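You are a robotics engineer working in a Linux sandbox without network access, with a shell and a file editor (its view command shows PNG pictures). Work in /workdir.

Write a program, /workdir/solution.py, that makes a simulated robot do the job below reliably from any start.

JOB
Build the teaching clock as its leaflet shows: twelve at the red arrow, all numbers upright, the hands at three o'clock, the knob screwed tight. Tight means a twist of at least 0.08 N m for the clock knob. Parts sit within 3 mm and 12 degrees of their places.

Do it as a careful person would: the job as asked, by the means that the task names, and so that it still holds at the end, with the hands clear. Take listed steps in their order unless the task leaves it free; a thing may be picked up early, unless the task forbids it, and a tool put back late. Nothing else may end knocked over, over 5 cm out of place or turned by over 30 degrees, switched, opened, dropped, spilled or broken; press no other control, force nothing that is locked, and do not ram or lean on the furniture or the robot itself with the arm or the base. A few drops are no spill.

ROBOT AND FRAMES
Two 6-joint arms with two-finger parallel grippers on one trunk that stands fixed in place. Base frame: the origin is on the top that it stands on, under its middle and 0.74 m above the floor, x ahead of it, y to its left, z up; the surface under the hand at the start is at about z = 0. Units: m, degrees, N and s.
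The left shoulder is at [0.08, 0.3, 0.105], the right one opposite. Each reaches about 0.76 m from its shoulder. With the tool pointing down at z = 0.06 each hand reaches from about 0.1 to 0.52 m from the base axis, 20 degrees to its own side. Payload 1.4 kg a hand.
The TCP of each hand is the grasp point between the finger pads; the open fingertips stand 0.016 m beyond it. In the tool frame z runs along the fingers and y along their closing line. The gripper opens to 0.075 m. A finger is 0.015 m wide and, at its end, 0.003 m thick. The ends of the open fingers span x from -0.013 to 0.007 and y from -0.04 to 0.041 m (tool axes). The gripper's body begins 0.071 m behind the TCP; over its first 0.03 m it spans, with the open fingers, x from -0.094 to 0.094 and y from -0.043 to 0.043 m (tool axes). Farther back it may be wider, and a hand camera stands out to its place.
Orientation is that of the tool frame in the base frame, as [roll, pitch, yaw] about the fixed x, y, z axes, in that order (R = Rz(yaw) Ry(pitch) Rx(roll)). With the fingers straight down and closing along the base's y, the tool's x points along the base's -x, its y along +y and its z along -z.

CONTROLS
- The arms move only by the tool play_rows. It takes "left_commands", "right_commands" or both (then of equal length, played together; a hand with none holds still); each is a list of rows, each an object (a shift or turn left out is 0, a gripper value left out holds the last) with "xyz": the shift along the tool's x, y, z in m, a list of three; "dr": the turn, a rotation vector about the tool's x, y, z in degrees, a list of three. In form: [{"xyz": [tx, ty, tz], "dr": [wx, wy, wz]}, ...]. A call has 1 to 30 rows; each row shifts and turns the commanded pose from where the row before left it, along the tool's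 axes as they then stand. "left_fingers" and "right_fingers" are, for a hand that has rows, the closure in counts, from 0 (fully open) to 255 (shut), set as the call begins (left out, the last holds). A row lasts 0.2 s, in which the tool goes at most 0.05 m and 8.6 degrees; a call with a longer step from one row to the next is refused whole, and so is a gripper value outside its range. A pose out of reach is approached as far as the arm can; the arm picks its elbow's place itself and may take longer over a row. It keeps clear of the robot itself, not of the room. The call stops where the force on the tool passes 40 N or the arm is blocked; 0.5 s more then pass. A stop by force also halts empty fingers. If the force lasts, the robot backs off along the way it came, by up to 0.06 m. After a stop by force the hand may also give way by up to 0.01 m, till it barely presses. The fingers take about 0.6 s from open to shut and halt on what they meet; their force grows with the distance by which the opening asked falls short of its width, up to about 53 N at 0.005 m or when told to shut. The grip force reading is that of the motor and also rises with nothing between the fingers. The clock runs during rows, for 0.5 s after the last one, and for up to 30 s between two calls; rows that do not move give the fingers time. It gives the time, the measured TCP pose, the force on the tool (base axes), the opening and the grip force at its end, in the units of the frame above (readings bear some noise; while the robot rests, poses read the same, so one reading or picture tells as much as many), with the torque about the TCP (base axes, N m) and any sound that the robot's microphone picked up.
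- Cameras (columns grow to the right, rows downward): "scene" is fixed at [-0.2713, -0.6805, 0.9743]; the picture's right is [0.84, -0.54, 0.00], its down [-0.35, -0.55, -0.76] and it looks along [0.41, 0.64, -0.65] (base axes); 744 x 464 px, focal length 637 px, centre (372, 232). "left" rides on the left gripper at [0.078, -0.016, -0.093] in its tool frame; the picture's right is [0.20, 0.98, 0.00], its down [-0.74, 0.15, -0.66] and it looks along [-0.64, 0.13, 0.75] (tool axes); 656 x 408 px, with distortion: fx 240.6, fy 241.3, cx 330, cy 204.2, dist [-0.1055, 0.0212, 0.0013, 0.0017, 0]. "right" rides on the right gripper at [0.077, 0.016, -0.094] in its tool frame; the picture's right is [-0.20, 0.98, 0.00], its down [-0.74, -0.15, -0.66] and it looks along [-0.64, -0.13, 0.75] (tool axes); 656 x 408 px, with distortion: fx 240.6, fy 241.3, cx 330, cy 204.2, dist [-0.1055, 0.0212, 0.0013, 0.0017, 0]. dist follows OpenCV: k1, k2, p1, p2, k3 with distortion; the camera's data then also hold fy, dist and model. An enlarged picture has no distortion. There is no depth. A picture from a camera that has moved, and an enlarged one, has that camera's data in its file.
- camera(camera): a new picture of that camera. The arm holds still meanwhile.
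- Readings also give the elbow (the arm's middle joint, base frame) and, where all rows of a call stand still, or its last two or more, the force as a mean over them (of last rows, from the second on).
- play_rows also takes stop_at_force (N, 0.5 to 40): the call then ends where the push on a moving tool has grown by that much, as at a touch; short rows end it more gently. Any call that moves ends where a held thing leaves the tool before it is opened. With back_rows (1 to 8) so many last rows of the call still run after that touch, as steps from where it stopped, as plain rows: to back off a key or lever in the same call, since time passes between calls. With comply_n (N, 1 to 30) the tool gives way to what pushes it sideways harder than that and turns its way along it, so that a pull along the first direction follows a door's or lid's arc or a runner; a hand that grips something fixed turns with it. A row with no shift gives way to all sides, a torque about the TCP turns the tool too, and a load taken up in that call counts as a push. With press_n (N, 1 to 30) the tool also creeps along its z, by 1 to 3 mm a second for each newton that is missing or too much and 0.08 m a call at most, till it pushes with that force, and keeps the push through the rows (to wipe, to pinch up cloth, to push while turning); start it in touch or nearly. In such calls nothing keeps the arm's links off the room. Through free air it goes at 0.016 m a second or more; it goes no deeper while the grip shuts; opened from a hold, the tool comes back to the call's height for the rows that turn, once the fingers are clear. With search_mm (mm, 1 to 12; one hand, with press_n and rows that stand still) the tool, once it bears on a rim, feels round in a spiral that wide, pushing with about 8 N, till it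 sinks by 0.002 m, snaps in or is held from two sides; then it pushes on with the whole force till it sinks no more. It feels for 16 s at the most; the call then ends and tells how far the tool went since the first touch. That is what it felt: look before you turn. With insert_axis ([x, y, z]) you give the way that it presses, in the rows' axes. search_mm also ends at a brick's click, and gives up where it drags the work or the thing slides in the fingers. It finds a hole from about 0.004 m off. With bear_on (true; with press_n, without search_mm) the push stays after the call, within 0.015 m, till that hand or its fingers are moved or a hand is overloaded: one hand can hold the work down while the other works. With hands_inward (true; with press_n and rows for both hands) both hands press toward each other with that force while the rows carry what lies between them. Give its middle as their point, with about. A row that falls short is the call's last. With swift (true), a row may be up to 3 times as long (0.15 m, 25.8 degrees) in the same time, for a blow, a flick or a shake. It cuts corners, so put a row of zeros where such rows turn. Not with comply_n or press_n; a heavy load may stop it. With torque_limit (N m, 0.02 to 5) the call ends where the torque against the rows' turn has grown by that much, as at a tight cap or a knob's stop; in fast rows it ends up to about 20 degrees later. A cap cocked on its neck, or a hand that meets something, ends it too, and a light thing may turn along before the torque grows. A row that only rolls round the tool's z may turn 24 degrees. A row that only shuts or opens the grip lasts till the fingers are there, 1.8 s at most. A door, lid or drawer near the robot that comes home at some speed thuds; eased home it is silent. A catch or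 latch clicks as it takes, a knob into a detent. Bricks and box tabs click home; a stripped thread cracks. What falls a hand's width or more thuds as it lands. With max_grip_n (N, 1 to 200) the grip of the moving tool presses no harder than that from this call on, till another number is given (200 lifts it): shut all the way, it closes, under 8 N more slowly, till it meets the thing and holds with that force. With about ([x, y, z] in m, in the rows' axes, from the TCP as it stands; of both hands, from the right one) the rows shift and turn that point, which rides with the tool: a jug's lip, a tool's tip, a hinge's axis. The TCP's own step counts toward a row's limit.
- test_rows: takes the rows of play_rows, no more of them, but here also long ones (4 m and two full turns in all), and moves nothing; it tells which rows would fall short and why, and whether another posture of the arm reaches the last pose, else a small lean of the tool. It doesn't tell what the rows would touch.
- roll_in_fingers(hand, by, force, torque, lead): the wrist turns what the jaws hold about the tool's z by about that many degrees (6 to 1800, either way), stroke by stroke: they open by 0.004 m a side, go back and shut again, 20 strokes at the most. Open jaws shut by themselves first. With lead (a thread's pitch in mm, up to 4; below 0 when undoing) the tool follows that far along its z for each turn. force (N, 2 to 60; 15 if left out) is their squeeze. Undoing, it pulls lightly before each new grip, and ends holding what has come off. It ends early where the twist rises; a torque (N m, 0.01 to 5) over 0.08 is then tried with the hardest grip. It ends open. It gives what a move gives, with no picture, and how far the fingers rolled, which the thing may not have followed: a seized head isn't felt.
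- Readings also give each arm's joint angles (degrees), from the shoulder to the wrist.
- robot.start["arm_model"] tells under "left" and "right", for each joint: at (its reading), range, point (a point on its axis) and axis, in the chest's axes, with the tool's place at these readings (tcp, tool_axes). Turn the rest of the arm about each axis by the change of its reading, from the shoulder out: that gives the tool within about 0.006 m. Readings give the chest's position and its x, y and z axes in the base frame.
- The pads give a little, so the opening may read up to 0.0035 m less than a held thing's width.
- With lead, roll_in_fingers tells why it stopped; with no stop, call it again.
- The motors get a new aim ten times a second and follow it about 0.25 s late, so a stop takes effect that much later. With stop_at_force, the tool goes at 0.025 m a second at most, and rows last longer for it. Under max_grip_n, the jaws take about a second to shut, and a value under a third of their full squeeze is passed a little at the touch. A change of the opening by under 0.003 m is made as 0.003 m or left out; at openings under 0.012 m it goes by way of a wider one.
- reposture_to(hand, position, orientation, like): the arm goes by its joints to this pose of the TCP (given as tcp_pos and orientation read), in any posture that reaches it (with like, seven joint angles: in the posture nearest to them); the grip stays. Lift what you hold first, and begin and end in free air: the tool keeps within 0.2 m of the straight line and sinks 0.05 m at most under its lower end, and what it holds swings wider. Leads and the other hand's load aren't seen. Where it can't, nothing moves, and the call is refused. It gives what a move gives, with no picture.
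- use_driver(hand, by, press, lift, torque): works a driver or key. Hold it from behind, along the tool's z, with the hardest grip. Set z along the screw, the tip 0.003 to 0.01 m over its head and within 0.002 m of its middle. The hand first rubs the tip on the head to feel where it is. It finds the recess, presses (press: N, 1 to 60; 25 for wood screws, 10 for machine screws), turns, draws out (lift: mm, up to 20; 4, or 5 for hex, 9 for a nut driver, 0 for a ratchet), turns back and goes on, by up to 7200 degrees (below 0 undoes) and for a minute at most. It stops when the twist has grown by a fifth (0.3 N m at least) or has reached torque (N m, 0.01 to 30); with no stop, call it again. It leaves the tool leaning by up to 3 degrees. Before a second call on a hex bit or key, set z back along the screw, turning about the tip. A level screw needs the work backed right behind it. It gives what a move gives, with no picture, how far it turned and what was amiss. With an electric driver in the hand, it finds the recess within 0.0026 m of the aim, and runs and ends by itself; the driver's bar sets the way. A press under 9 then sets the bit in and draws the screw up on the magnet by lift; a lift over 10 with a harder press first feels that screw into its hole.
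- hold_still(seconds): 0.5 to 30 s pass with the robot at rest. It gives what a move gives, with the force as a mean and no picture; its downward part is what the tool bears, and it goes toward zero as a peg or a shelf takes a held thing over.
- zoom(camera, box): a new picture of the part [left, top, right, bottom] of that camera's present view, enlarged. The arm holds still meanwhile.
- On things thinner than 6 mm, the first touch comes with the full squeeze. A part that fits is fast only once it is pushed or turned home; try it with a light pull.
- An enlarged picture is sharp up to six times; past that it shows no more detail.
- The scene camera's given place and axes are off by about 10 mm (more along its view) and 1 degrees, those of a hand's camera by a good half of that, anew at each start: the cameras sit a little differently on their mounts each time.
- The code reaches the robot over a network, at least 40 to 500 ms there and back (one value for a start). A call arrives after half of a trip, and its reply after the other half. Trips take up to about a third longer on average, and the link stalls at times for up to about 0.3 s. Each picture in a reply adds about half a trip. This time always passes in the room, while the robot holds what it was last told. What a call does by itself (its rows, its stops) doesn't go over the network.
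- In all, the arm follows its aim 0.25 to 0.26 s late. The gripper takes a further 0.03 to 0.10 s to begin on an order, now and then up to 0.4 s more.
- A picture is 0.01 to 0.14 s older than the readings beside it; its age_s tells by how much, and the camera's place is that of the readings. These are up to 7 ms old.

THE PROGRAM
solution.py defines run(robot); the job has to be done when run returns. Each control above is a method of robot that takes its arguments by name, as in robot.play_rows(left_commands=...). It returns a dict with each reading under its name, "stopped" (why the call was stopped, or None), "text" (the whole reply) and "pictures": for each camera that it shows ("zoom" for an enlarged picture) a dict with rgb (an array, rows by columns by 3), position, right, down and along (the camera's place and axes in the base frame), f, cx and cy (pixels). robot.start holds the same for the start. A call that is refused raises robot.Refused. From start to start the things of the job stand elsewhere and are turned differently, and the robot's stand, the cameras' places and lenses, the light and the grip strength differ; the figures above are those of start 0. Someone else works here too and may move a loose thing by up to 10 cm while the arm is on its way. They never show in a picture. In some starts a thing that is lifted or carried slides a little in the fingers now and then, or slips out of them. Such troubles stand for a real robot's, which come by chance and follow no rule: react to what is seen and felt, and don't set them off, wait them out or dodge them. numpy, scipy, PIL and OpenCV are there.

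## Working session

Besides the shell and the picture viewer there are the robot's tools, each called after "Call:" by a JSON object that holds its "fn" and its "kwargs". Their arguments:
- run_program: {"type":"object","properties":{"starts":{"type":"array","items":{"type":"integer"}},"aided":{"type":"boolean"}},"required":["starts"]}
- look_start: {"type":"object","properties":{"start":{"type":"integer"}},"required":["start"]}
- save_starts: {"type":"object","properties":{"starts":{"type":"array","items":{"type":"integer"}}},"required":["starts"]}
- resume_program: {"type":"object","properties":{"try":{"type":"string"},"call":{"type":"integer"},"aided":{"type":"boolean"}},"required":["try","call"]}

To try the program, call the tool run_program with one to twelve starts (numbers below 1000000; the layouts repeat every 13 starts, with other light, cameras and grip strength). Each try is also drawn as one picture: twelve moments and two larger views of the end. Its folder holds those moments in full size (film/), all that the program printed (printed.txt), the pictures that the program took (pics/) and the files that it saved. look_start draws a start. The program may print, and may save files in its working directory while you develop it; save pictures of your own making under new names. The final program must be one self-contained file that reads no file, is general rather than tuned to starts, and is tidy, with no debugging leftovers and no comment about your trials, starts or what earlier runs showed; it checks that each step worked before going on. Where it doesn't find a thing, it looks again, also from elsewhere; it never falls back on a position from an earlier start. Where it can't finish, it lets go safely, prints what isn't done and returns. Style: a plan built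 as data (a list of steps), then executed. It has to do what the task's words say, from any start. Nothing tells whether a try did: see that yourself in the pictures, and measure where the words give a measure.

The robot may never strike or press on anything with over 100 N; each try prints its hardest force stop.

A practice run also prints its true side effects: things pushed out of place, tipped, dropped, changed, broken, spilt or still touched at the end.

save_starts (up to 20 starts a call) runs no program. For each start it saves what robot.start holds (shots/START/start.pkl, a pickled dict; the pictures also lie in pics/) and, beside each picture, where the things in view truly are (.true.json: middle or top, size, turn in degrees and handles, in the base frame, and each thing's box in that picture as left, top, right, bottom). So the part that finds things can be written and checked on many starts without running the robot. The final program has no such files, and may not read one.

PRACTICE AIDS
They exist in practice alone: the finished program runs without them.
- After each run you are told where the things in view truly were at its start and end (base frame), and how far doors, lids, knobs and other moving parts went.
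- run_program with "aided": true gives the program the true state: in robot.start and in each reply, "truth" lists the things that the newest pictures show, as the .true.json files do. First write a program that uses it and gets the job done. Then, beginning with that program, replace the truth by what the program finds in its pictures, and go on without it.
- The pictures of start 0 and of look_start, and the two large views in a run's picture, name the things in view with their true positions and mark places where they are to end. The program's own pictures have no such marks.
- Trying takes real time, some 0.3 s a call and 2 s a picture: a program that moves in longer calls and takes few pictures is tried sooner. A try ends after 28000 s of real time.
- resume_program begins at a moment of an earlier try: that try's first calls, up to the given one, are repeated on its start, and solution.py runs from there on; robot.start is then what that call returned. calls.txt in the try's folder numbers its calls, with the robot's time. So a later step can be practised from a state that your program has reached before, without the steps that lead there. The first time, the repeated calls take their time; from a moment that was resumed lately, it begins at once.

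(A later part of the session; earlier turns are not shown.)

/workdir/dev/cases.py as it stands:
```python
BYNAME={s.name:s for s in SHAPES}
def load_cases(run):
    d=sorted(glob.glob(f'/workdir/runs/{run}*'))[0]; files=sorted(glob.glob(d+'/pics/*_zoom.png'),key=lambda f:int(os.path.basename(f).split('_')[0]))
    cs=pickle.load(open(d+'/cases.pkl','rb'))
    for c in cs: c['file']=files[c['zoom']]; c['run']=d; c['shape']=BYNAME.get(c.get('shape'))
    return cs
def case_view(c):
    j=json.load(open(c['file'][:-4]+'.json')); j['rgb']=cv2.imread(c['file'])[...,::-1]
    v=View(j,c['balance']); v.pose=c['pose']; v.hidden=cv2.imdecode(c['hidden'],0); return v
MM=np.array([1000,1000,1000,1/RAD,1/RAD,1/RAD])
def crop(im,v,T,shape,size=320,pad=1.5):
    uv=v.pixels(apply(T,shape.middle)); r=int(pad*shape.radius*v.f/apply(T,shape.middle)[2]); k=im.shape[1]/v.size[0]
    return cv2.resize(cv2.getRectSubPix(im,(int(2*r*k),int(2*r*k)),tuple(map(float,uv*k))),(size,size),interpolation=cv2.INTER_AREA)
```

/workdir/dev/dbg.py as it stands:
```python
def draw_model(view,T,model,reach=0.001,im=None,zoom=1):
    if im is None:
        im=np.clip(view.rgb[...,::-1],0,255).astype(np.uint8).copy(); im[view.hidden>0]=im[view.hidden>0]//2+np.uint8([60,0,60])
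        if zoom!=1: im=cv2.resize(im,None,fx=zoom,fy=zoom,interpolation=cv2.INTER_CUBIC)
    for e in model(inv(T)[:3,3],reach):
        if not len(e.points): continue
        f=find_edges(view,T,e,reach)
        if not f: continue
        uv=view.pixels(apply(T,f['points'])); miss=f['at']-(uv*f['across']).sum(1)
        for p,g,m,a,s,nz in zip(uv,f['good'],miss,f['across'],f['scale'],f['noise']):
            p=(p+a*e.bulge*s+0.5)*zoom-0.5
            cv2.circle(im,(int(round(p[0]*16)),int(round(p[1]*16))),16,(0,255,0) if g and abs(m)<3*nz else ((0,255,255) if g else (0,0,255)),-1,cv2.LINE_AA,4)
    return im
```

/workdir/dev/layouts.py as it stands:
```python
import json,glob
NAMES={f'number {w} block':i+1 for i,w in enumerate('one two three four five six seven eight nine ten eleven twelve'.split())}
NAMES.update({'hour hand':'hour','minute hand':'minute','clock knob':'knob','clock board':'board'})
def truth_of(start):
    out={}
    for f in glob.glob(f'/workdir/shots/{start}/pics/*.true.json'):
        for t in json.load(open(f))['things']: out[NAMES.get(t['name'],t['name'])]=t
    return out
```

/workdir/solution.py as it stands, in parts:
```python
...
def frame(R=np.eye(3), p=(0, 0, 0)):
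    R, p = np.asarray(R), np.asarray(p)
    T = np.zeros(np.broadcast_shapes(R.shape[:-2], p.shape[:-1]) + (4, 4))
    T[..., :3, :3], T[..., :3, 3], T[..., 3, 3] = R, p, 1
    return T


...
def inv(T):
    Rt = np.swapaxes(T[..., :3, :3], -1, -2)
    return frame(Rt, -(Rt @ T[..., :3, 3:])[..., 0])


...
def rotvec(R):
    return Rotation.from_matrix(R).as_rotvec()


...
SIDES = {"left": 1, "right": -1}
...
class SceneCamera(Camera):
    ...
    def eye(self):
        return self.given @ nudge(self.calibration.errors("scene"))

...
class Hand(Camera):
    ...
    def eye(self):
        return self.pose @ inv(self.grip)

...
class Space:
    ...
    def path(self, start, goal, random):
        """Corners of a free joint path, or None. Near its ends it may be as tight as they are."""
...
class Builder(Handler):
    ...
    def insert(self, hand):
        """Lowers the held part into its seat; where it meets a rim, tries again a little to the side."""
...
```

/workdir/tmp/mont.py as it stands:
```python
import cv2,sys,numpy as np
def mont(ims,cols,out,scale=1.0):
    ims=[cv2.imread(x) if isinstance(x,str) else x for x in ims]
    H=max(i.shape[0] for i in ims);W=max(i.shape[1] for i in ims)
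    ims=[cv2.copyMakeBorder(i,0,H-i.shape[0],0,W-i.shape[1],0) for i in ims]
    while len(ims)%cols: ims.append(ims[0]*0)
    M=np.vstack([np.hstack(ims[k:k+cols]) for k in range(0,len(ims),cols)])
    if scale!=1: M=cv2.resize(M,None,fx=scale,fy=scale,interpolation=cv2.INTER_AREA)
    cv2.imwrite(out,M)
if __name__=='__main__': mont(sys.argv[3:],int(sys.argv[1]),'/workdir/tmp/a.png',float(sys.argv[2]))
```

Call:
{"fn": "run_program", "kwargs": {"starts": [57,52,53,55,59,61]}}

```text
start 57: the program ran to its end; ended at 917 s after 568 calls; force stops 0; side effects: none; picture: runs/037_start57/film.png
truly, at the start (base frame, m): clock board middle [0.289, 0.383, 0.025], turned -86.0 degrees; number one block middle [0.322, 0.142, 0.013], turned 49.0 degrees; number two block middle [0.379, 0.646, 0.013], turned -46.0 degrees; number three block middle [0.218, 0.197, 0.013], turned 55.0 degrees; number four block middle [0.255, 0.751, 0.013], turned 31.0 degrees; number five block middle [0.475, 0.197, 0.013], turned -51.0 degrees; number six block middle [0.445, 0.057, 0.013], turned -35.0 degrees; number seven block middle [0.281, 0.573, 0.013], turned -152.0 degrees; number eight block middle [0.323, 0.209, 0.013], turned 72.0 degrees; number nine block middle [0.042, 0.438, 0.013], turned -110.0 degrees; number ten block middle [0.364, -0.015, 0.013], turned -55.0 degrees; number eleven block middle [0.501, 0.512, 0.013], turned 31.0 degrees; number twelve block middle [0.37, 0.581, 0.013], turned 74.0 degrees; hour hand middle [0.089, 0.549, 0.005], turned 176.0 degrees; minute hand middle [0.24, 0.008, 0.005], turned -101.0 degrees; clock knob middle [0.385, 0.806, 0.008], turned -46.0 degrees
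truly, at the end (base frame, m): clock board middle [0.302, 0.388, 0.025], turned -86.0 degrees; number one block middle [0.387, 0.347, 0.022], turned -87.0 degrees; number two block middle [0.355, 0.309, 0.022], turned -87.0 degrees; number three block middle [0.308, 0.294, 0.022], turned -86.0 degrees; number four block middle [0.26, 0.303, 0.022], turned -85.0 degrees; number five block middle [0.223, 0.335, 0.022], turned -86.0 degrees; number six block middle [0.207, 0.382, 0.022], turned -86.0 degrees; number seven block middle [0.217, 0.43, 0.022], turned -89.0 degrees; number eight block middle [0.249, 0.467, 0.022], turned -86.0 degrees; number nine block middle [0.295, 0.483, 0.022], turned -86.0 degrees; number ten block middle [0.343, 0.473, 0.022], turned -86.0 degrees; number eleven block middle [0.38, 0.441, 0.022], turned -87.0 degrees; number twelve block middle [0.397, 0.394, 0.022], turned -86.0 degrees; hour hand middle [0.303, 0.372, 0.024], turned -174.0 degrees; minute hand middle [0.329, 0.389, 0.033], turned -88.0 degrees; clock knob middle [0.302, 0.388, 0.048], turned 47.0 degrees
568 calls 214 pics 36 cpu; ['227:the left arm does not get there: no free way']

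start 52: the program ran to its end; ended at 1445 s after 758 calls; force stops 0; side effects: none; picture: runs/037_start52/film.png
truly, at the start (base frame, m): clock board middle [0.305, 0.127, 0.025], turned -93.0 degrees; number one block middle [0.469, -0.209, 0.013], turned 0.0 degrees; number two block middle [0.133, 0.547, 0.013], turned -51.0 degrees; number three block middle [0.309, -0.056, 0.013], turned 125.0 degrees; number four block middle [0.387, 0.418, 0.013], turned -154.0 degrees; number five block middle [0.155, -0.052, 0.013], turned 23.0 degrees; number six block middle [0.284, -0.121, 0.013], turned -107.0 degrees; number seven block middle [0.14, 0.257, 0.013], turned -173.0 degrees; number eight block middle [0.061, 0.101, 0.013], turned -133.0 degrees; number nine block middle [0.347, 0.33, 0.013], turned 145.0 degrees; number ten block middle [0.154, -0.137, 0.013], turned 4.0 degrees; number eleven block middle [0.206, 0.52, 0.013], turned 84.0 degrees; number twelve block middle [0.239, 0.614, 0.013], turned 82.0 degrees; minute hand middle [0.332, -0.255, 0.005], turned -132.0 degrees; clock knob middle [0.303, 0.56, 0.008], turned 8.0 degrees; long wall middle [0.257, -0.36, 0.041], turned -90.0 degrees
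truly, at the end (base frame, m): clock board middle [0.304, 0.128, 0.025], turned -93.0 degrees; number one block middle [0.383, 0.076, 0.022], turned -93.0 degrees; number two block middle [0.347, 0.044, 0.022], turned -92.0 degrees; number three block middle [0.299, 0.033, 0.022], turned -93.0 degrees; number four block middle [0.253, 0.048, 0.022], turned -92.0 degrees; number five block middle [0.22, 0.085, 0.022], turned -93.0 degrees; number six block middle [0.21, 0.132, 0.022], turned -94.0 degrees; number seven block middle [0.224, 0.18, 0.022], turned -93.0 degrees; number eight block middle [0.261, 0.212, 0.022], turned -93.0 degrees; number nine block middle [0.349, 0.345, 0.013], turned 123.0 degrees; number ten block middle [0.357, 0.208, 0.022], turned -93.0 degrees; number eleven block middle [0.389, 0.172, 0.022], turned -92.0 degrees; number twelve block middle [0.399, 0.124, 0.022], turned -93.0 degrees; hour hand middle [0.304, 0.112, 0.024], turned 177.0 degrees; minute hand middle [0.331, 0.125, 0.033], turned -96.0 degrees; clock knob middle [0.304, 0.128, 0.048], turned -106.0 degrees
Not done: put the block 9 in its place (the block 9 can't be seated as it is held)
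758 calls 252 pics 62 cpu; ['232:the left arm does not get there: no free way', '235:the left arm does not get there: no free way', "298:the block 9 can't be seated as it is held", "314:the block 9 can't be seated as it is held", "330:the block 9 can't be seated as it is held", "346:the block 9 can't be seated as it is held", "362:the block 9 can't be seated as it is held", "378:the block 9 can't be seated as it is held", "394:the block 9 can't be seated as it is held", "410:the block 9 can't be seated as it is held", "485:the block 9 can't be seated as it is held", "501:the block 9 can't be seated as it is held", "517:the block 9 can't be seated as it is held", "533:the block 9 can't be seated as it is held", "549:the block 9 can't be seated as it is held", "565:the block 9 can't be seated as it is held", "581:the block 9 can't be seated as it is held", "597:the block 9 can't be seated as it is held"]

start 53: the program ran to its end; ended at 839 s after 499 calls; force stops 0; side effects: none; picture: runs/037_start53/film.png
truly, at the start (base frame, m): clock board middle [0.373, 0.177, 0.025], turned -92.0 degrees; number one block middle [0.072, -0.101, 0.013], turned -115.0 degrees; number two block middle [0.103, 0.185, 0.013], turned 179.0 degrees; number three block middle [0.43, -0.168, 0.013], turned -129.0 degrees; number four block middle [0.193, 0.573, 0.013], turned 125.0 degrees; number five block middle [0.167, -0.028, 0.013], turned -91.0 degrees; number six block middle [0.351, -0.006, 0.013], turned -11.0 degrees; number seven block middle [0.362, 0.621, 0.013], turned -97.0 degrees; number eight block middle [0.127, 0.063, 0.013], turned 167.0 degrees; number nine block middle [0.378, 0.384, 0.013], turned -2.0 degrees; number ten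 block middle [0.433, -0.018, 0.013], turned 142.0 degrees; number eleven block middle [0.203, 0.425, 0.013], turned -78.0 degrees; number twelve block middle [0.173, 0.489, 0.013], turned 24.0 degrees; hour hand middle [0.135, 0.418, 0.005], turned -153.0 degrees; minute hand middle [0.27, -0.136, 0.005], turned -64.0 degrees; clock knob middle [0.325, 0.497, 0.008], turned 32.0 degrees
truly, at the end (base frame, m): clock board middle [0.373, 0.178, 0.025], turned -93.0 degrees; number one block middle [0.453, 0.127, 0.022], turned -93.0 degrees; number two block middle [0.416, 0.093, 0.022], turned -93.0 degrees; number three block middle [0.368, 0.083, 0.022], turned -93.0 degrees; number four block middle [0.321, 0.097, 0.022], turned -92.0 degrees; number five block middle [0.288, 0.134, 0.022], turned -93.0 degrees; number six block middle [0.278, 0.183, 0.022], turned -92.0 degrees; number seven block middle [0.293, 0.228, 0.022], turned -92.0 degrees; number eight block middle [0.329, 0.261, 0.022], turned -92.0 degrees; number nine block middle [0.377, 0.273, 0.022], turned -93.0 degrees; number ten block middle [0.424, 0.257, 0.022], turned -93.0 degrees; number eleven block middle [0.457, 0.222, 0.022], turned -93.0 degrees; number twelve block middle [0.467, 0.173, 0.022], turned -93.0 degrees; hour hand middle [0.372, 0.162, 0.024], turned 177.0 degrees; minute hand middle [0.399, 0.174, 0.033], turned -99.0 degrees; clock knob middle [0.373, 0.178, 0.048], turned -74.0 degrees
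499 calls 195 pics 37 cpu; ['371:the right arm does not get there: stopped in row 4 (right ha']

start 55: the program ran to its end; ended at 905 s after 521 calls; force stops 0; side effects: none; picture: runs/037_start55/film.png
truly, at the start (base frame, m): clock board middle [0.348, 0.153, 0.025], turned -71.0 degrees; number one block middle [0.35, -0.167, 0.013], turned 32.0 degrees; number two block middle [0.503, 0.379, 0.013], turned 62.0 degrees; number three block middle [0.146, -0.125, 0.013], turned -118.0 degrees; number four block middle [0.4, 0.374, 0.013], turned -76.0 degrees; number five block middle [0.11, 0.186, 0.013], turned 49.0 degrees; number six block middle [0.108, 0.051, 0.013], turned 69.0 degrees; number seven block middle [0.461, 0.524, 0.013], turned 18.0 degrees; number eight block middle [0.322, -0.058, 0.013], turned -173.0 degrees; number nine block middle [0.258, 0.422, 0.013], turned -54.0 degrees; number ten block middle [0.437, -0.114, 0.013], turned 178.0 degrees; number eleven block middle [0.306, 0.492, 0.013], turned -4.0 degrees; number twelve block middle [0.247, 0.613, 0.013], turned 98.0 degrees; hour hand middle [0.118, 0.407, 0.005], turned -105.0 degrees; minute hand middle [0.246, -0.132, 0.005], turned -68.0 degrees; clock knob middle [0.301, 0.351, 0.008], turned -59.0 degrees
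truly, at the end (base frame, m): clock board middle [0.348, 0.154, 0.025], turned -72.0 degrees; number one block middle [0.441, 0.133, 0.022], turned -72.0 degrees; number two block middle [0.418, 0.09, 0.022], turned -70.0 degrees; number three block middle [0.377, 0.064, 0.022], turned -72.0 degrees; number four block middle [0.329, 0.061, 0.022], turned -72.0 degrees; number five block middle [0.284, 0.083, 0.022], turned -71.0 degrees; number six block middle [0.258, 0.125, 0.022], turned -72.0 degrees; number seven block middle [0.255, 0.173, 0.022], turned -73.0 degrees; number eight block middle [0.277, 0.217, 0.022], turned -72.0 degrees; number nine block middle [0.318, 0.244, 0.022], turned -71.0 degrees; number ten block middle [0.368, 0.247, 0.022], turned -73.0 degrees; number eleven block middle [0.412, 0.225, 0.022], turned -72.0 degrees; number twelve block middle [0.438, 0.184, 0.022], turned -72.0 degrees; hour hand middle [0.353, 0.139, 0.024], turned -161.0 degrees; minute hand middle [0.374, 0.161, 0.033], turned -74.0 degrees; clock knob middle [0.348, 0.154, 0.048], turned 173.0 degrees
521 calls 194 pics 47 cpu; []

start 59: the program ran to its end; ended at 2566 s after 2198 calls; force stops 0; side effects: none; picture: runs/037_start59/film.png
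truly, at the start (base frame, m): clock board middle [0.307, 0.156, 0.025], turned -136.0 degrees; number one block middle [0.017, 0.129, 0.013], turned 156.0 degrees; number two block middle [0.458, 0.397, 0.013], turned 61.0 degrees; number three block middle [0.045, -0.125, 0.013], turned -103.0 degrees; number four block middle [0.615, 0.379, 0.013], turned -74.0 degrees; number five block middle [-0.049, 0.079, 0.013], turned 160.0 degrees; number six block middle [0.131, 0.221, 0.013], turned 56.0 degrees; number eight block middle [0.208, -0.008, 0.013], turned -5.0 degrees; number nine block middle [0.312, 0.582, 0.013], turned 33.0 degrees; number ten block middle [0.153, 0.063, 0.013], turned -170.0 degrees; number eleven block middle [0.47, 0.288, 0.013], turned 22.0 degrees; number twelve block middle [0.185, 0.376, 0.013], turned 135.0 degrees; hour hand middle [0.235, 0.501, 0.005], turned 90.0 degrees; minute hand middle [0.099, -0.046, 0.005], turned -125.0 degrees; clock knob middle [0.343, 0.358, 0.008], turned 168.0 degrees; teaching clock leaflet middle [0.59, 0.057, 0.133], turned -133.0 degrees
truly, at the end (base frame, m): clock board middle [0.31, 0.156, 0.025], turned -137.0 degrees; number one block middle [0.332, 0.064, 0.022], turned -137.0 degrees; number two block middle [0.283, 0.065, 0.022], turned -136.0 degrees; number three block middle [0.241, 0.092, 0.022], turned -137.0 degrees; number four block middle [0.218, 0.136, 0.022], turned -137.0 degrees; number five block middle [0.219, 0.184, 0.022], turned -137.0 degrees; number six block middle [0.246, 0.225, 0.022], turned -137.0 degrees; number seven block middle [0.289, 0.249, 0.022], turned -136.0 degrees; number eight block middle [0.337, 0.248, 0.022], turned -137.0 degrees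; number nine block middle [0.379, 0.222, 0.022], turned -137.0 degrees; number ten block middle [0.403, 0.178, 0.022], turned -136.0 degrees; number eleven block middle [0.471, 0.259, 0.013], turned 90.0 degrees; number twelve block middle [0.289, -0.038, 0.013], turned -150.0 degrees; hour hand middle [0.299, 0.145, 0.024], turned 132.0 degrees; minute hand middle [0.327, 0.135, 0.033], turned -142.0 degrees; clock knob middle [0.31, 0.156, 0.048], turned 44.0 degrees
Not done: put the block 11 in its place (the block 11 does not come over its place)
Not done: put the block 12 in its place (the block 12 does not come over its place)
2198 calls 1102 pics 129 cpu; ['130:the block 2 does not come over its place', '172:the block 2 does not come over its place', '237:the block 3 does not come over its place', '344:the block 5 does not come over its place', '371:the left arm does not get there: no free way', '372:the left arm does not get there: no free way', '424:the left arm was stopped: out of reach', '494:the block 8 does not come over its place', '621:the block 11 does not come over its place', '668:the block 11 does not come over its place', '714:the block 11 does not come over its place', '760:the block 11 does not come over its place', '806:the block 11 does not come over its place', '852:the block 11 does not come over its place', '898:the block 11 does not come over its place', '945:the block 11 does not come over its place', '992:the block 12 does not come over its place', '1037:the block 12 does not come over its place', '1081:the block 12 does not come over its place', '1125:the block 12 does not come over its place', '1169:the block 12 does not come over its place', '1215:the block 12 does not come over its place', '1259:the block 12 does not come over its place',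 '1303:the block 12 does not come over its place', '1355:the block 11 does not come over its place', '1401:the block 11 does not come over its place', '1447:the block 11 does not come over its place', '1494:the block 11 does not come over its place', '1542:the block 11 does not come over its place', '1589:the block 11 does not come over its place', '1635:the block 11 does not come over its place', '1681:the block 11 does not come over its place', '1727:the block 12 does not come over its place', '1771:the block 12 does not come over its place', '1817:the block 12 does not come over its place', '1861:the block 12 does not come over its place', '1905:the block 12 does not come over its place', '1949:the block 12 does not come over its place', '1993:the block 12 does not come over its place', '2037:the block 12 does not come over its place']

start 61: the program ran to its end; ended at 1173 s after 684 calls; force stops 0; side effects: none; picture: runs/037_start61/film.png
truly, at the start (base frame, m): clock board middle [0.344, -0.075, 0.025], turned -5.0 degrees; number one block middle [0.279, 0.129, 0.013], turned -122.0 degrees; number two block middle [0.736, -0.039, 0.013], turned -17.0 degrees; number three block middle [0.163, 0.132, 0.013], turned 100.0 degrees; number four block middle [0.453, 0.143, 0.013], turned 166.0 degrees; number five block middle [0.168, -0.116, 0.013], turned -40.0 degrees; number six block middle [0.359, 0.129, 0.013], turned 168.0 degrees; number seven block middle [0.598, 0.074, 0.013], turned -83.0 degrees; number eight block middle [0.08, -0.032, 0.013], turned -176.0 degrees; number nine block middle [0.794, 0.075, 0.013], turned -127.0 degrees; number ten block middle [0.232, 0.213, 0.013], turned -77.0 degrees; number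 eleven block middle [0.428, 0.228, 0.013], turned -117.0 degrees; number twelve block middle [0.553, 0.262, 0.013], turned 63.0 degrees; hour hand middle [0.545, 0.182, 0.005], turned 7.0 degrees; minute hand middle [0.031, 0.103, 0.005], turned 170.0 degrees; clock knob middle [0.566, -0.006, 0.008], turned 148.0 degrees
truly, at the end (base frame, m): clock board middle [0.343, -0.075, 0.025], turned -6.0 degrees; number one block middle [0.398, 0.001, 0.022], turned -6.0 degrees; number two block middle [0.43, -0.037, 0.022], turned -3.0 degrees; number three block middle [0.438, -0.085, 0.022], turned -5.0 degrees; number four block middle [0.419, -0.131, 0.022], turned -6.0 degrees; number five block middle [0.381, -0.161, 0.022], turned -6.0 degrees; number six block middle [0.332, -0.169, 0.022], turned -7.0 degrees; number seven block middle [0.286, -0.152, 0.022], turned -6.0 degrees; number eight block middle [0.256, -0.115, 0.022], turned -6.0 degrees; number nine block middle [0.249, -0.065, 0.022], turned -6.0 degrees; number ten block middle [0.266, -0.019, 0.022], turned -6.0 degrees; number eleven block middle [0.304, 0.011, 0.022], turned -6.0 degrees; number twelve block middle [0.352, 0.02, 0.022], turned -6.0 degrees; hour hand middle [0.359, -0.077, 0.024], turned -96.0 degrees; minute hand middle [0.347, -0.049, 0.033], turned -10.0 degrees; clock knob middle [0.343, -0.075, 0.048], turned 80.0 degrees
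684 calls 246 pics 72 cpu; []
```

```bash
cd /workdir && awk -F'[][]' '$2>=225 && $2<=330' runs/037_start52/trace.txt | cut -c1-220
```

```text
[225] glide right miss [-0.1  0.8 -1.9] [-0.1  0.3  0.4] F [-0.5 -2.3 -3. ]
[226] note block 7 n o   t r u t h
[226] push block 7 None None
[226] PICK block 7 left width 33.0 cost 0.21
[227] follow right 3 q [-60. -22.  90.  80.  90.  -0.] miss [1.1 2.  0.2]
[229] follow left 2 q [ 25. -22. 139.  69.  94. -32.] miss [ 1.2  0.8 -0.8]
[231] note block 7 n o   t r u t h
[231] PICK block 7 left width 33.0 cost 0.21
[232] TEXT left hand would fall short: row 25, 28, 30 (row 25: the arm would meet the robot's body; short by 0.003 m and 0.0 degrees; no clear posture reaches the last pose from here; it does with the tool turned by [-8.
[232] TROUBLE the left arm does not get there: no free way
[234] glide left miss [-0.2 -0.5 -0. ] [ 0.   0.  -0.2] F [-0.5  0.1 -2.4]
[234] PICK block 7 left width 33.0 cost 0.83
[235] TEXT left hand would fall short: row 25, 26, 28, 29, 30 (row 25: the arm would meet the robot's body; short by 0.003 m and 0.0 degrees; no clear posture reaches the last pose from here; it does with the tool turned
[235] TROUBLE the left arm does not get there: no free way
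[235] PICK block 7 left width 33.0 cost 0.83
[237] follow left 3 q [-21. -12. 136.  72.  81.  24.] miss [ 0.  -1.  -0.1]
[239] note block 7 n o   t r u t h
[240] glide left miss [ 1.9 -0.4 -0.1] [-0.1 -0.1 -0.1] F [-1.1 -0.2  0. ]
[241] note block 7 n o   t r u t h
[242] glide left miss [-0.1 -0.6  0.4] [-0.1 -0.1  0.3] F [-0.6  0.8  1.4]
[244] see_load sup 0.85 held [  -9.3    0.3   27.8   26.4   -7.8 -147.6] open 31.4
[245] glide left miss [-0.1 -1.  -1.1] [-0.1 -0.1  0.2] F [-0.5  0.6 -1.7]
[245] PUT DOWN block 7
[246] see_load sup 0.89 held [  -9.3    0.3   27.8   26.4   -7.8 -147.6] open 31.4
[247] follow left 3 q [  1.  -3. 128.  70.  99. -28.] miss [-0.1 -1.  -0. ]
[248] glide left miss [-0.8 -0.3  0.6] [0.1 0.  0. ] F [-1.   0.2  1.1]
[250] glide left miss [-0.1 -0.1 -0.3] [-0.1 -0.1  0.1] F [ 0.   0.1 -1.5]
[250] note block 7 n o   t r u t h
[250] PICK block 7 left width 33.0 cost 0.0
[252] follow left 3 q [-34. -24. 137.  65.  89.  54.] miss [ 0.1 -0.3  1.8]
[254] note block 7 n o   t r u t h
[255] glide left miss [-0.6 -0.1  1.3] [ 0.1 -0.1 -0.3] F [2.5 0.  1.3]
[256] note block 7 n o   t r u t h
[257] glide left miss [-0.9 -0.  -0.1] [ 0.1 -0.1 -0.4] F [0.8 0.6 1.7]
[259] see_load sup 0.96 held [ -2.9   0.3  28.   -0.4   0.5 -30.9] open 31.2
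[260] glide left miss [-0.  -0.2 -1.5] [ 0.  -0.1 -0.1] F [ 0.4  0.4 -2.5]
[262] follow left 3 q [ 49. -14. 125.  67.  89. -75.] miss [ 0.1 -0.2 -0.5]
[263] see_load sup 0.95 held [ -3.    0.4  28.   -0.5   0.4 -30.9] open 31.2
[263] see_board left sup 0.92 286 surprise 3.08 board [305.7 131.1 -92.6]
[263] sight_seat [-0.8  1.1 48.7 -0.1  0.1  0.3] F [ 3.6 -1.8  0.7]
[264] glide left miss [-0.1 -0.1  0.4] [-0.   0.2  0.2] F [ 1.8 -1.9  1. ]
[265] see_load sup 0.94 held [ -3.    0.4  28.   -0.5   0.4 -30.9] open 31.2
[265] see_board left sup 0.87 186 surprise 1.13 board [305.4 131.1 -92.6]
[265] sight_seat [ 0.  -0.2 14.7  0.   0.  -0. ] F [ 1.8 -1.9  1. ]
[266] glide left miss [-0.4  0.1  0.7] [-0.1  0.  -0.2] F [0.6 0.9 0.9]
[267] see_load sup 0.83 held [ -3.    0.5  28.   -0.8   0.3 -30.9] open 31.2
[267] see_board left sup 0.88 138 surprise 0.39 board [305.1 131.7 -92.6]
[267] sight_seat [ 0.2 -0.4 -0.3  0.3 -0.2 -0.2] F [0.6 0.9 0.9]
[269] glide left miss [ 0.1  0.3 -0.5] [0. 0. 0.] F [-1.   2.3 -2.8]
[270] see_board left sup 0.93 170 surprise 0.28 board [305.2 131.5 -92.6]
[270] see_seated block 7 [ 0.1 -0.5 -1.2  0.9 -0.4 -0.8]
[270] STEP put the block 8 in its place clock 524.8 cpu 32.61
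[270] PICK block 8 left width 27.14 cost 0.0
[272] follow left 3 q [ 80. -14. 131.  60.  90.  75.] miss [-0.1 -0.3  0.5]
[274] note block 8 n o   t r u t h
[275] glide left miss [-1.2 -0.6  0. ] [-0.  -0.  -0.3] F [0.9 0.7 2.5]
[276] note block 8 n o   t r u t h
[277] glide left miss [ 0.1 -0.6  0.1] [-0.  -0.   0.3] F [-0.9  0.6  1.7]
[279] see_load sup 0.91 held [ -3.9   0.4  27.8   0.5   0.3 128.3] open 26.0
[280] glide left miss [0.7 0.4 0.1] [ 0.1 -0.  -0. ] F [ 0.4  0.  -2.7]
[281] follow left 3 q [ 16.  -8. 120.  64.  90.  51.] miss [0.4 0.7 0.4]
[282] see_load sup 0.91 held [ -4.    0.5  27.8   0.3   0.6 128.4] open 26.0
[282] see_board left sup 0.97 342 surprise 1.73 board [304.9 131.8 -92.5]
[282] sight_seat [-0.9  0.8 49.6  0.2  0.1 -0. ] F [-1.4  0.   1.7]
[283] glide left miss [0.2 0.9 0.5] [ 0.1 -0.2 -0. ] F [ 1.1 -0.1  1.5]
[284] see_load sup 0.96 held [ -4.1   0.7  27.8   0.1   0.9 128.5] open 26.0
[284] see_board left sup 0.97 288 surprise 0.67 board [304.7 131.9 -92.5]
[284] sight_seat [-1.  -0.  14.9 -0.   0.4 -0.2] F [ 1.1 -0.1  1.5]
[285] glide left miss [0.4 0.1 0.6] [-0.1 -0.2 -0.3] F [-0.1  1.3  0.8]
[286] see_load sup 0.95 held [ -4.1   0.6  27.8   0.2   0.6 128.4] open 26.0
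[286] see_board left sup 0.97 279 surprise 0.19 board [304.5 131.8 -92.6]
[286] sight_seat [-0.3  0.2 -0.7  0.3 -0.2 -0.3] F [-0.1  1.3  0.8]
[288] glide left miss [-0.2  0.9 -1.9] [0.  0.  0.3] F [-2.4 -0.2 -2.2]
[289] see_board left sup 0.98 295 surprise 3.31 board [304.8 132.6 -92.4]
[289] see_seated block 8 [ 0.5  0.5 -1.3  0.8 -0.  -0.4]
[289] STEP put the block 9 in its place clock 554.6 cpu 33.4
[289] PICK block 9 left width 36.0 cost 0.21
[290] follow left 3 q [ -5.   4. 114.  53.  83. -40.] miss [3.1 0.2 2.1]
[292] note block 9 n o   t r u t h
[293] glide left miss [ 1.6 -0.3  1.7] [0.2 0.2 0.1] F [-0.9  1.1  1.1]
[294] note block 9 n o   t r u t h
[295] glide left miss [-0.7  0.5 -0.1] [-0.  -0.2  0.2] F [-0.3 -0.6  0.8]
[297] see_load sup 0.98 held [  -1.2    0.6   28.7  -16.8   -0.3 -178.9] open 35.2
[298] glide left miss [-1.3 -0.1 -1.1] [-0.1 -0.   0.1] F [ 0.4  0.6 -3.6]
[298] TROUBLE the block 9 can't be seated as it is held
[300] glide left miss [-1.3 -0.5 -0.3] [-0.   0.  -0.1] F [-0.7  0.4 -2.3]
[300] PUT DOWN block 9
[301] see_load sup 0.93 held [  -1.2    0.6   28.6  -16.8   -0.5 -178.9] open 35.2
[302] follow left 2 q [-11.   4. 113.  58.  99.  77.] miss [-1.  -1.1 -0.5]
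[303] glide left miss [-2.5 -1.   0.5] [-0.2 -0.  -0.3] F [ 0.5 -1.5  0.4]
[305] glide left miss [-0.6  0.5 -1.2] [0.  0.1 0.2] F [ 0.5 -0.5 -2.6]
[305] note block 9 n o   t r u t h
[305] PICK block 9 left width 36.0 cost 0.0
[306] follow left 2 q [-17.   7. 111.  59.  90.  71.] miss [ 0.5  0.7 -0.4]
[308] note block 9 n o   t r u t h
[309] glide left miss [-0.2 -0.7  1.1] [ 0.2  0.1 -0.2] F [-0.5  0.9  0.9]
[310] note block 9 n o   t r u t h
[311] glide left miss [-0.5 -0.7  1.3] [ 0.1  0.1 -0.1] F [-2.8 -1.1  0.8]
[313] see_load sup 1.0 held [  -4.1    0.3   28.4   -1.1    0.6 -180. ] open 35.0
[314] glide left miss [ 0.7 -0.3 -0.3] [0.1 0.2 0. ] F [-1.9 -0.4 -1.9]
[314] TROUBLE the block 9 can't be seated as it is held
[316] glide left miss [ 0.3  0.4 -0.8] [-0.1  0.1  0. ] F [-0.2  0.4 -3.4]
[316] PUT DOWN block 9
[317] see_load sup 0.92 held [  -4.1    0.4   28.5   -1.     0.5 -180. ] open 35.0
[318] follow left 2 q [ -2.   8. 109.  60.  89. -62.] miss [ 0.5 -0.3  0.4]
[319] glide left miss [-0.3 -0.3  1.4] [-0.2 -0.1 -0.1] F [0.4 0.5 2.3]
[321] glide left miss [-0.3 -0.  -0.4] [-0.  0.  0.] F [ 0.6  0.1 -1.3]
[321] note block 9 n o   t r u t h
[321] PICK block 9 left width 36.0 cost 0.0
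[322] follow left 2 q [ -1.   9. 109.  60.  89. -63.] miss [ 0.3 -0.3  0.2]
[324] note block 9 n o   t r u t h
[325] glide left miss [0.4 0.  1. ] [-0.   0.   0.1] F [ 1.3 -0.3 -0.1]
[326] note block 9 n o   t r u t h
[327] glide left miss [ 0.3 -0.2  0.9] [-0.1 -0.1 -0.1] F [-0.3 -0.1  1.3]
[329] see_load sup 0.96 held [ -3.1   0.5  29.6   1.7  -0.  180. ] open 35.0
[330] glide left miss [-0.4 -0.6 -0. ] [-0.1 -0.1 -0.1] F [ 0.4 -0.5 -3.4]
[330] TROUBLE the block 9 can't be seated as it is held
```

```bash
cd /workdir && awk -F'[][]' '$2>=575 && $2<=670' runs/037_start59/trace.txt | cut -c1-200
```

```text
[575] note block 11 n o   t r u t h
[576] glide left miss [-0.9 -1.4 -0.9] [-0.   0.2 -0.1] F [-2.8 -0.9  1. ]
[578] see_load sup 0.93 held [-1.7  0.3 26.6 -0.   9.1 -0.2] open 25.6
[579] glide left miss [-1.  -1.2 -2.7] [ 0.1  0.2 -0.1] F [-0.1 -0.6 -2.1]
[579] PUT DOWN block 11
[580] see_load sup 0.84 held [-1.8  0.3 26.6 -0.   9.1 -0.2] open 25.6
[581] follow left 2 q [-1. 34. 74. 74. 98. 89.] miss [ 1.3 -0.5 -1.2]
[582] glide left miss [-0.3 -0.3  2.5] [-0.1 -0.5 -0.3] F [-0.8  0.2  0.2]
[584] glide left miss [-0.9 -0.5 -0.4] [-0.   0.1  0. ] F [ 6.4  0.7 -0.7]
[584] note block 11 n o   t r u t h
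[584] PICK block 11 left width 27.0 cost 0.21
[585] follow left 3 q [-9. 36. 74. 74. 78. 81.] miss [ 0.7  1.  -0.5]
[588] note block 11 n o   t r u t h
[589] glide left miss [ 0.2 -0.2  0.9] [ 0.2 -0.1  0.1] F [0.4 0.1 1.3]
[591] note block 11 n o   t r u t h
[592] glide left miss [0.6 0.  0.1] [-0.  -0.3  0.1] F [-0.4 -0.2  1.4]
[595] see_load sup 0.95 held [ -8.4   0.2  27.9   0.  -10.4  -0.1] open 25.6
[596] glide left miss [ 0.7 -1.6 -0.8] [-0.  -0.2  0. ] F [-4.8 -2.1 -2.2]
[598] follow left 3 q [  35.   23.   88.   70.   99. -102.] miss [3.3 1.9 2.2]
[600] see_load sup 0.89 held [ -8.4   0.1  27.9   0.  -10.4  -0.1] open 25.6
[600] see_board left sup 0.88 246 surprise 1.45 board [ 312.7  156.5 -136.3]
[600] sight_seat [-8.2  1.4 51.4 -0.2 -0.3 -0.2] F [-3.8  2.5 -0.9]
[601] glide left miss [-1.9  0.8  0.8] [-0.3  0.2 -0.3] F [0.2 0.5 2.3]
[603] see_load sup 0.71 held [ -8.4   0.2  27.9  -0.  -10.4  -0.1] open 25.6
[603] see_board left sup 0.89 186 surprise 2.37 board [ 312.5  156.4 -136.3]
[603] sight_seat [-5.  -2.3 15.1 -0.1 -0.4 -0.1] F [0.2 0.5 2.3]
[604] glide left miss [-1.1  0.8 -0.2] [-0.3  0.3 -0.2] F [-1.9  2.5 -0.5]
[606] see_load sup 0.7 held [ -8.4   0.1  27.9   0.  -10.4  -0.1] open 25.6
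[606] see_board left sup 0.9 190 surprise 2.11 board [ 312.4  156.3 -136.3]
[606] sight_seat [-4.3 -1.3 14.5 -0.2 -0.4 -0.2] F [-1.9  2.5 -0.5]
[607] glide left miss [-1.7  0.7 -1.1] [-0.   0.1 -0.3] F [ 1.3 -0.7  0.5]
[609] see_load sup 0.7 held [ -8.3   0.2  27.9   0.  -10.5  -0.1] open 25.6
[609] see_board left sup 0.9 188 surprise 1.29 board [ 312.3  156.3 -136.3]
[609] sight_seat [-3.9 -1.2 13.6 -0.2 -0.2 -0.3] F [ 1.3 -0.7  0.5]
[610] glide left miss [-0.2  0.  -1.1] [-0.  -0.   0.1] F [-2.5  1.9 -0.3]
[612] see_load sup 0.7 held [ -8.3   0.1  27.9   0.1 -10.5  -0.1] open 25.6
[612] see_board left sup 0.9 187 surprise 1.37 board [ 312.2  156.3 -136.3]
[612] sight_seat [-4.4 -0.4 13.5 -0.2 -0.   0.1] F [-2.5  1.9 -0.3]
[613] glide left miss [-0.2  0.2 -0.9] [0.  0.1 0.1] F [-2.1  2.7  0.6]
[615] see_load sup 0.69 held [ -8.4   0.   27.9   0.2 -10.5  -0.1] open 25.6
[615] see_board left sup 0.89 192 surprise 0.97 board [ 312.2  156.3 -136.3]
[615] sight_seat [-4.4 -0.4 13.5 -0.3  0.   0. ] F [-2.1  2.7  0.6]
[616] glide left miss [-0.1  0.2 -0.9] [0.2 0.1 0.1] F [-1.1  1.3 -0.4]
[618] see_load sup 0.69 held [ -8.4  -0.   27.9   0.3 -10.5  -0.1] open 25.6
[618] see_board left sup 0.89 192 surprise 0.93 board [ 312.1  156.3 -136.3]
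[618] sight_seat [-4.3 -0.4 13.5 -0.3 -0.   0.1] F [-1.1  1.3 -0.4]
[619] glide left miss [-0.1  0.2 -0.9] [0.2 0.2 0.1] F [-1.6  2.8  0.5]
[621] see_load sup 0.69 held [ -8.4   0.   27.9   0.2 -10.5  -0.1] open 25.6
[621] see_board left sup 0.9 192 surprise 0.73 board [ 312.1  156.3 -136.3]
[621] sight_seat [-4.3 -0.2 13.5 -0.3 -0.   0.1] F [-1.6  2.8  0.5]
[621] TROUBLE the block 11 does not come over its place
[623] glide left miss [-1.1 -2.9 -1. ] [0.1 0.1 0. ] F [ 0.5  0.6 -2.7]
[623] PUT DOWN block 11
[625] see_load sup 0.91 held [ -8.4   0.1  27.9   0.2 -10.6  -0.1] open 25.6
[627] follow left 3 q [-5. 35. 75. 73. 78. 85.] miss [ 1.2 -0.2  1.5]
[628] glide left miss [-0.1  0.2  0.5] [ 0.1 -0.2 -0.2] F [-1.4  0.1  1.8]
[630] glide left miss [ 1.1 -1.1 -0.8] [-0. -0.  0.] F [-0.3  0.6 -2.8]
[630] note block 11 n o   t r u t h
[630] PICK block 11 left width 27.0 cost 0.21
[631] follow left 2 q [-5. 34. 76. 72. 78. 85.] miss [ 0.6 -1.4  0.4]
[634] note block 11 n o   t r u t h
[635] glide left miss [-0.1  0.9  1.1] [-0.3  0.  -0.1] F [-3.9 -1.1 -1.9]
[637] note block 11 n o   t r u t h
[638] glide left miss [-0.4  0.1  2.9] [-0.3 -0.3 -0.2] F [-0.3  0.1  0.8]
[639] glide left miss [-0.2  0.2  1.2] [-0.3 -0.2 -0.2] F [-0.4 -0.1  1.7]
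[642] see_load sup 0.97 held [ -7.5   0.2  30.   -0.3 -10.6   0.2] open 25.4
[643] glide left miss [-0.3 -0.  -2.4] [ 0.   0.3 -0. ] F [ 0.6 -0.8 -1.1]
[645] follow left 3 q [  35.   22.   88.   71.   99. -101.] miss [0.6 1.7 2.7]
[647] see_load sup 0.88 held [ -7.6   0.3  29.9  -0.3 -10.6   0.1] open 25.4
[647] see_board left sup 0.87 242 surprise 7.64 board [ 312.1  156.5 -136.2]
[647] sight_seat [-4.5  0.5 52.   0.  -0.2  0.1] F [-4.2  3.4 -0.7]
[648] glide left miss [-1.1  0.3 -0.5] [-0.2  0.1  0.1] F [-0.3 -0.8  1.8]
[650] see_load sup 0.7 held [ -7.6   0.3  29.9  -0.3 -10.6   0.1] open 25.4
[650] see_board left sup 0.88 193 surprise 4.52 board [ 312.2  156.5 -136.2]
[650] sight_seat [-4.7 -1.2 14.7 -0.1 -0.3  0.2] F [-0.3 -0.8  1.8]
[651] glide left miss [-0.9  0.8 -0.4] [-0.2  0.2  0.1] F [-1.  -0.4  0.2]
[653] see_load sup 0.7 held [ -7.5   0.2  29.9  -0.2 -10.6   0.1] open 25.4
[653] see_board left sup 0.87 188 surprise 3.62 board [ 312.2  156.6 -136.2]
[653] sight_seat [-4.7 -1.4 14.6 -0.1 -0.3  0.2] F [-1.  -0.4  0.2]
[654] glide left miss [-0.6  0.7 -1.2] [0.1 0.  0.1] F [-2.4  2.4  0.8]
[656] see_load sup 0.71 held [ -7.5   0.3  29.9  -0.3 -10.6   0.1] open 25.4
[656] see_board left sup 0.9 190 surprise 0.59 board [ 312.2  156.7 -136.2]
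[656] sight_seat [-5.7 -1.  13.6 -0.2 -0.   0.2] F [-2.4  2.4  0.8]
[657] glide left miss [-0.3  0.7 -1.4] [-0.   0.1  0.2] F [-2.2  1.8  0.1]
[659] see_load sup 0.68 held [ -7.6   0.2  29.9  -0.2 -10.6   0.1] open 25.4
[659] see_board left sup 0.9 196 surprise 0.59 board [ 312.2  156.7 -136.2]
[659] sight_seat [-5.7 -0.7 13.5 -0.2  0.   0.3] F [-2.2  1.8  0.1]
[660] glide left miss [-0.2  1.3 -0.8] [ 0.1  0.1 -0.1] F [ 1.7 -1.6  0.5]
[662] see_load sup 0.72 held [ -7.5   0.2  29.9  -0.2 -10.6   0.1] open 25.4
[662] see_board left sup 0.9 191 surprise 0.87 board [ 312.1  156.7 -136.2]
[662] sight_seat [-5.6 -0.6 13.5 -0.3  0.  -0.1] F [ 1.7 -1.6  0.5]
[663] glide left miss [ 0.2 -0.1 -1.1] [ 0.1  0.1 -0.2] F [-0.3  1.8 -0.9]
[665] see_load sup 0.7 held [ -7.5   0.3  29.9  -0.3 -10.6   0. ] open 25.4
[665] see_board left sup 0.9 190 surprise 1.23 board [ 312.1  156.7 -136.2]
[665] sight_seat [-5.2  0.2 14.4 -0.2 -0.  -0.1] F [-0.3  1.8 -0.9]
[666] glide left miss [ 0.4  0.2 -0.4] [-0.   0.1 -0.1] F [-0.6  0.3 -0.7]
[668] see_load sup 0.71 held [ -7.5   0.3  29.9  -0.3 -10.7   0. ] open 25.4
[668] see_board left sup 0.91 192 surprise 0.89 board [ 312.1  156.7 -136.2]
[668] sight_seat [-5.2  0.3 14.4 -0.1 -0.  -0.1] F [-0.6  0.3 -0.7]
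[668] TROUBLE the block 11 does not come over its place
[670] glide left miss [-0.8  0.5 -2. ] [0.1 0.1 0. ] F [-2.8  1.8 -2.8]
[670] PUT DOWN block 11
```

```bash
cd /workdir && cat > tmp/lens2.py <<'EOF'
import pickle,sys,glob,numpy as np
sys.path.insert(0,'/workdir')
import solution as s
from scipy.spatial.transform import Rotation
np.set_printoptions(suppress=True,precision=2,linewidth=200)
def reading(r,side): return s.frame(Rotation.from_euler('xyz',r[side+'_orientation'],degrees=True).as_matrix(), r[side+'_tcp_pos'])
def given(p):
    return s.frame(Rotation.from_matrix(np.array([p['right'],p['down'],p['along']]).T).as_matrix(),p['position'])
for d in sorted(glob.glob('runs/03[57]_*')):
    start,log=pickle.load(open(d+'/log.pkl','rb'))
    if d.endswith('59'):
        z=[r for n,k,r in log if n=='zoom'][5]; print(z.keys(), z['text'][:600])
    for side in ('left','right'):
        rows=[];last=None
        for n,k,r in log:
            if n=='play_rows': last=reading(r,side)
            if n=='zoom' and k['camera']==side and last is not None: rows.append((last,given(r['pictures']['zoom'])))
        if len(rows)<8: continue
        A=np.array([a for a,b in rows]);B=np.array([b for a,b in rows])
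        M=np.concatenate([A[:,:3,:3],np.tile(np.eye(3),(len(A),1,1))],2).reshape(-1,6); y=(B[:,:3,3]-A[:,:3,3]).ravel()
        w=np.ones(len(y))
        for _ in range(5):
            x=np.linalg.lstsq(M*w[:,None],y*w,rcond=None)[0]; res=y-M@x; w=1/np.maximum(abs(res)/3e-4,1)
        R0=reading(start,side); G0=given(start['pictures'][side])
        rot=s.rotvec(np.swapaxes((s.inv(R0)@G0)[:3,:3],0,1)@(s.inv(A)@B)[:,:3,:3])/s.RAD
        off=(R0@s.frame(p=s.LENS_PLACE*(1,s.SIDES[side],1))-G0)[:3,3]
        print(d[5:],side,len(A),'tool',x[:3]*1e3,'base',x[3:]*1e3,'res',np.median(abs(res))*1e3,'assumed base',-off*1e3,'rot med',np.median(rot,0),'p90',np.percentile(abs(rot),90,axis=0))
EOF
python tmp/lens2.py
```

```text
035_start28 left 127 tool [ 77.47 -16.09 -93.37] base [-0.27  0.11 -0.54] res 0.13501868517904608 assumed base [-0.34  0.07 -0.42] rot med [-0.09 -0.    0.04] p90 [0.17 0.11 0.12]
035_start28 right 45 tool [ 77.38  16.06 -93.53] base [ 0.96 -0.    0.35] res 0.12247484235776429 assumed base [ 1.03 -0.    0.57] rot med [-0.07  0.04  0.13] p90 [0.16 0.11 0.16]
035_start30 left 160 tool [ 77.47 -16.07 -93.42] base [ 0.23 -0.01 -0.5 ] res 0.13363810437710716 assumed base [ 0.01 -0.19 -0.39] rot med [-0.01 -0.01 -0.01] p90 [0.08 0.08 0.07]
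035_start30 right 116 tool [ 77.41  16.07 -93.31] base [-0.92 -0.21  0.41] res 0.13827863731710396 assumed base [-0.93  0.03  0.37] rot med [ 0.05  0.04 -0.02] p90 [0.09 0.09 0.08]
035_start31 left 464 tool [ 77.45 -16.05 -93.4 ] base [-0.13 -0.23 -0.48] res 0.13413295722463497 assumed base [-0.39 -0.39 -0.69] rot med [ 0.06 -0.07 -0.07] p90 [0.19 0.18 0.15]
035_start31 right 40 tool [ 77.5   16.03 -93.47] base [-0.06  1.01  0.12] res 0.1549681075927109 assumed base [0.14 0.99 0.17] rot med [ 0.03 -0.06 -0.01] p90 [0.09 0.21 0.06]
035_start32 left 148 tool [ 77.47 -16.08 -93.39] base [-0.15  0.17 -0.42] res 0.12229247361631931 assumed base [-0.12  0.11 -0.36] rot med [0.08 0.01 0.02] p90 [0.13 0.07 0.08]
035_start32 right 27 tool [ 77.44  16.09 -93.36] base [ 0.67 -0.31  0.15] res 0.03993452088195404 assumed base [ 0.81 -0.51  0.31] rot med [ 0.03  0.06 -0.1 ] p90 [0.07 0.07 0.11]
037_start52 left 194 tool [ 77.44 -16.05 -93.5 ] base [ 0.12  0.15 -0.53] res 0.12948842739142485 assumed base [ 0.26 -0.09 -0.75] rot med [ 0.06 -0.01  0.03] p90 [0.13 0.09 0.11]
037_start52 right 47 tool [ 77.46  16.13 -93.36] base [-0.3  -0.64  0.23] res 0.13769844509124024 assumed base [-0.37 -0.8   0.5 ] rot med [-0.01 -0.03  0.02] p90 [0.13 0.09 0.11]
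037_start53 left 134 tool [ 77.48 -16.07 -93.43] base [-0.06 -0.2  -0.47] res 0.12652260455140243 assumed base [ 0.01 -0.29 -0.39] rot med [-0.05  0.01 -0.04] p90 [0.13 0.09 0.1 ]
037_start53 right 41 tool [ 77.5   16.09 -93.55] base [0.03 0.91 0.17] res 0.13384292572794776 assumed base [0.11 0.79 0.21] rot med [-0.03  0.09  0.01] p90 [0.1  0.21 0.1 ]
037_start55 left 150 tool [ 77.48 -16.09 -93.53] base [-0.06  0.3  -0.8 ] res 0.11470661107199076 assumed base [-0.31 -0.09 -0.78] rot med [-0.01 -0.02  0.  ] p90 [0.16 0.13 0.11]
037_start55 right 30 tool [ 77.42  16.02 -93.63] base [ 0.62 -0.95  0.3 ] res 0.11246991687883373 assumed base [ 0.77 -0.91  0.44] rot med [-0.16 -0.1   0.  ] p90 [0.25 0.29 0.11]
037_start57 left 169 tool [ 77.48 -16.09 -93.4 ] base [ 0.02  0.31 -0.61] res 0.13214543094558495 assumed base [ 0.01  0.11 -0.69] rot med [ 0.06 -0.03 -0.02] p90 [0.12 0.08 0.08]
037_start57 right 25 tool [ 77.52  16.12 -93.57] base [ 0.26 -0.99  0.21] res 0.07757260625784745 assumed base [ 0.24 -1.01  0.27] rot med [0.02 0.03 0.04] p90 [0.09 0.06 0.09]
dict_keys(['stopped', 'text', '0.87 times; it has an f, cx and cy of its own', 'pictures']) 0.87 times; it has an f, cx and cy of its own
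037_start59 left 1046 tool [ 79.71 -16.51 -91.5 ] base [ 0.28  0.03 -0.62] res 0.1278590028606849 assumed base [-2.08 -0.79 -2.69] rot med [-0.01 -0.08 -0.07] p90 [0.06 0.13 0.12]
037_start59 right 39 tool [ 77.42  16.18 -93.2 ] base [-0.85 -0.4   0.62] res 0.15029714716589293 assumed base [-0.68 -0.26  0.38] rot med [-0.08  0.04  0.01] p90 [0.2  0.11 0.07]
037_start61 left 122 tool [ 77.46 -16.04 -93.46] base [-0.04  0.24 -0.53] res 0.1490425844394988 assumed base [ 0.16  0.01 -0.45] rot med [-0.05  0.01  0.04] p90 [0.1  0.07 0.08]
037_start61 right 106 tool [ 77.91  16.13 -92.97] base [ 0.42 -0.74  0.27] res 0.1295712147737077 assumed base [-0.22 -0.6  -0.18] rot med [-0.03  0.02 -0.05] p90 [0.08 0.06 0.09]
```

```bash
cd /workdir && ls dev tmp | head -120 | tr '\n' ' '; cat dev/lib.py; ls runs/037_start52 runs/037_start52/pics | head -20
```

```text
dev: build.py cases.py dbg.py drag2.py dragtest.py drop.py dry.py exp1.py exp2.py exp3.py exp4.py frict.py glyphs.py guard.py handlook.py kin0.py layouts.py lib.py probe1.py rec.py resume.py run7.py stop1.py sub.py  tmp: a.png b.png b1.py ba.py bposes.pkl bposes2.pkl cal.py cfg.py col.py e.py e1.py e2.py e3.py e4.py e5.py e6.py e7.py ed.py f1.py fallback_024.py feas.py feas2.py fp.pkl g.py g1.py g2.py g3.py g4.py glyphs.pkl glyphs2.pkl glyphs3.pkl guard.pkl h1.py ins.py ins2.py k1.py k2.py kinlib.py l1.py l2.py lay.py lens2.py m.py mont.py moves.py o.png ortho.py p1.py ptr.py q.py q2.py rec2.py rect.py room.py roomv.py s1.py s2.py scenes0.png scenes1.png seated.py seated2.py selfcol.pkl show.py src_033 src_035 t.py t2.py t3.py t4.py troubles.py v.py v1.py v2.py v3.py v4.py v5.py v6.py wb.py import glob,pickle,sys,json,time,os
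for f in sorted(glob.glob('/workdir/src/*.py')): exec(compile(open(f).read(),f,'exec'))
sys.path.insert(0,'/workdir/tmp')
from mont import mont
np.set_printoptions(suppress=True,linewidth=200,precision=3)
def rpose(r,h): return frame(Rotation.from_euler('xyz',r[h+'_orientation'],degrees=True).as_matrix(), r[h+'_tcp_pos'])
exec(open('/workdir/dev/dbg.py').read())
exec(open('/workdir/dev/layouts.py').read())
def undist(p,k=1.0):
    if 'dist' not in p: return p
    K=np.array([[p['f'],0,p['cx']-.5],[0,p['fy'],p['cy']-.5],[0,0,1]]); K2=K.copy(); K2[1,1]=K2[0,0]=p['f']*k
    q=dict(p); q['rgb']=cv2.undistort(p['rgb'],K,p['dist'],None,K2); q['f']=p['f']*k; del q['dist']; return q
from scipy.optimize import least_squares
exec(open('/workdir/dev/cases.py').read())
runs/037_start52:
calls.txt
cases.pkl
film
film.png
log.pkl
pics
printed.txt
room.pkl
solution.py
trace.txt

runs/037_start52/pics:
000_left.json
000_left.png
000_right.json
000_right.png
000_scene.json
000_scene.png
001_zoom.json
```

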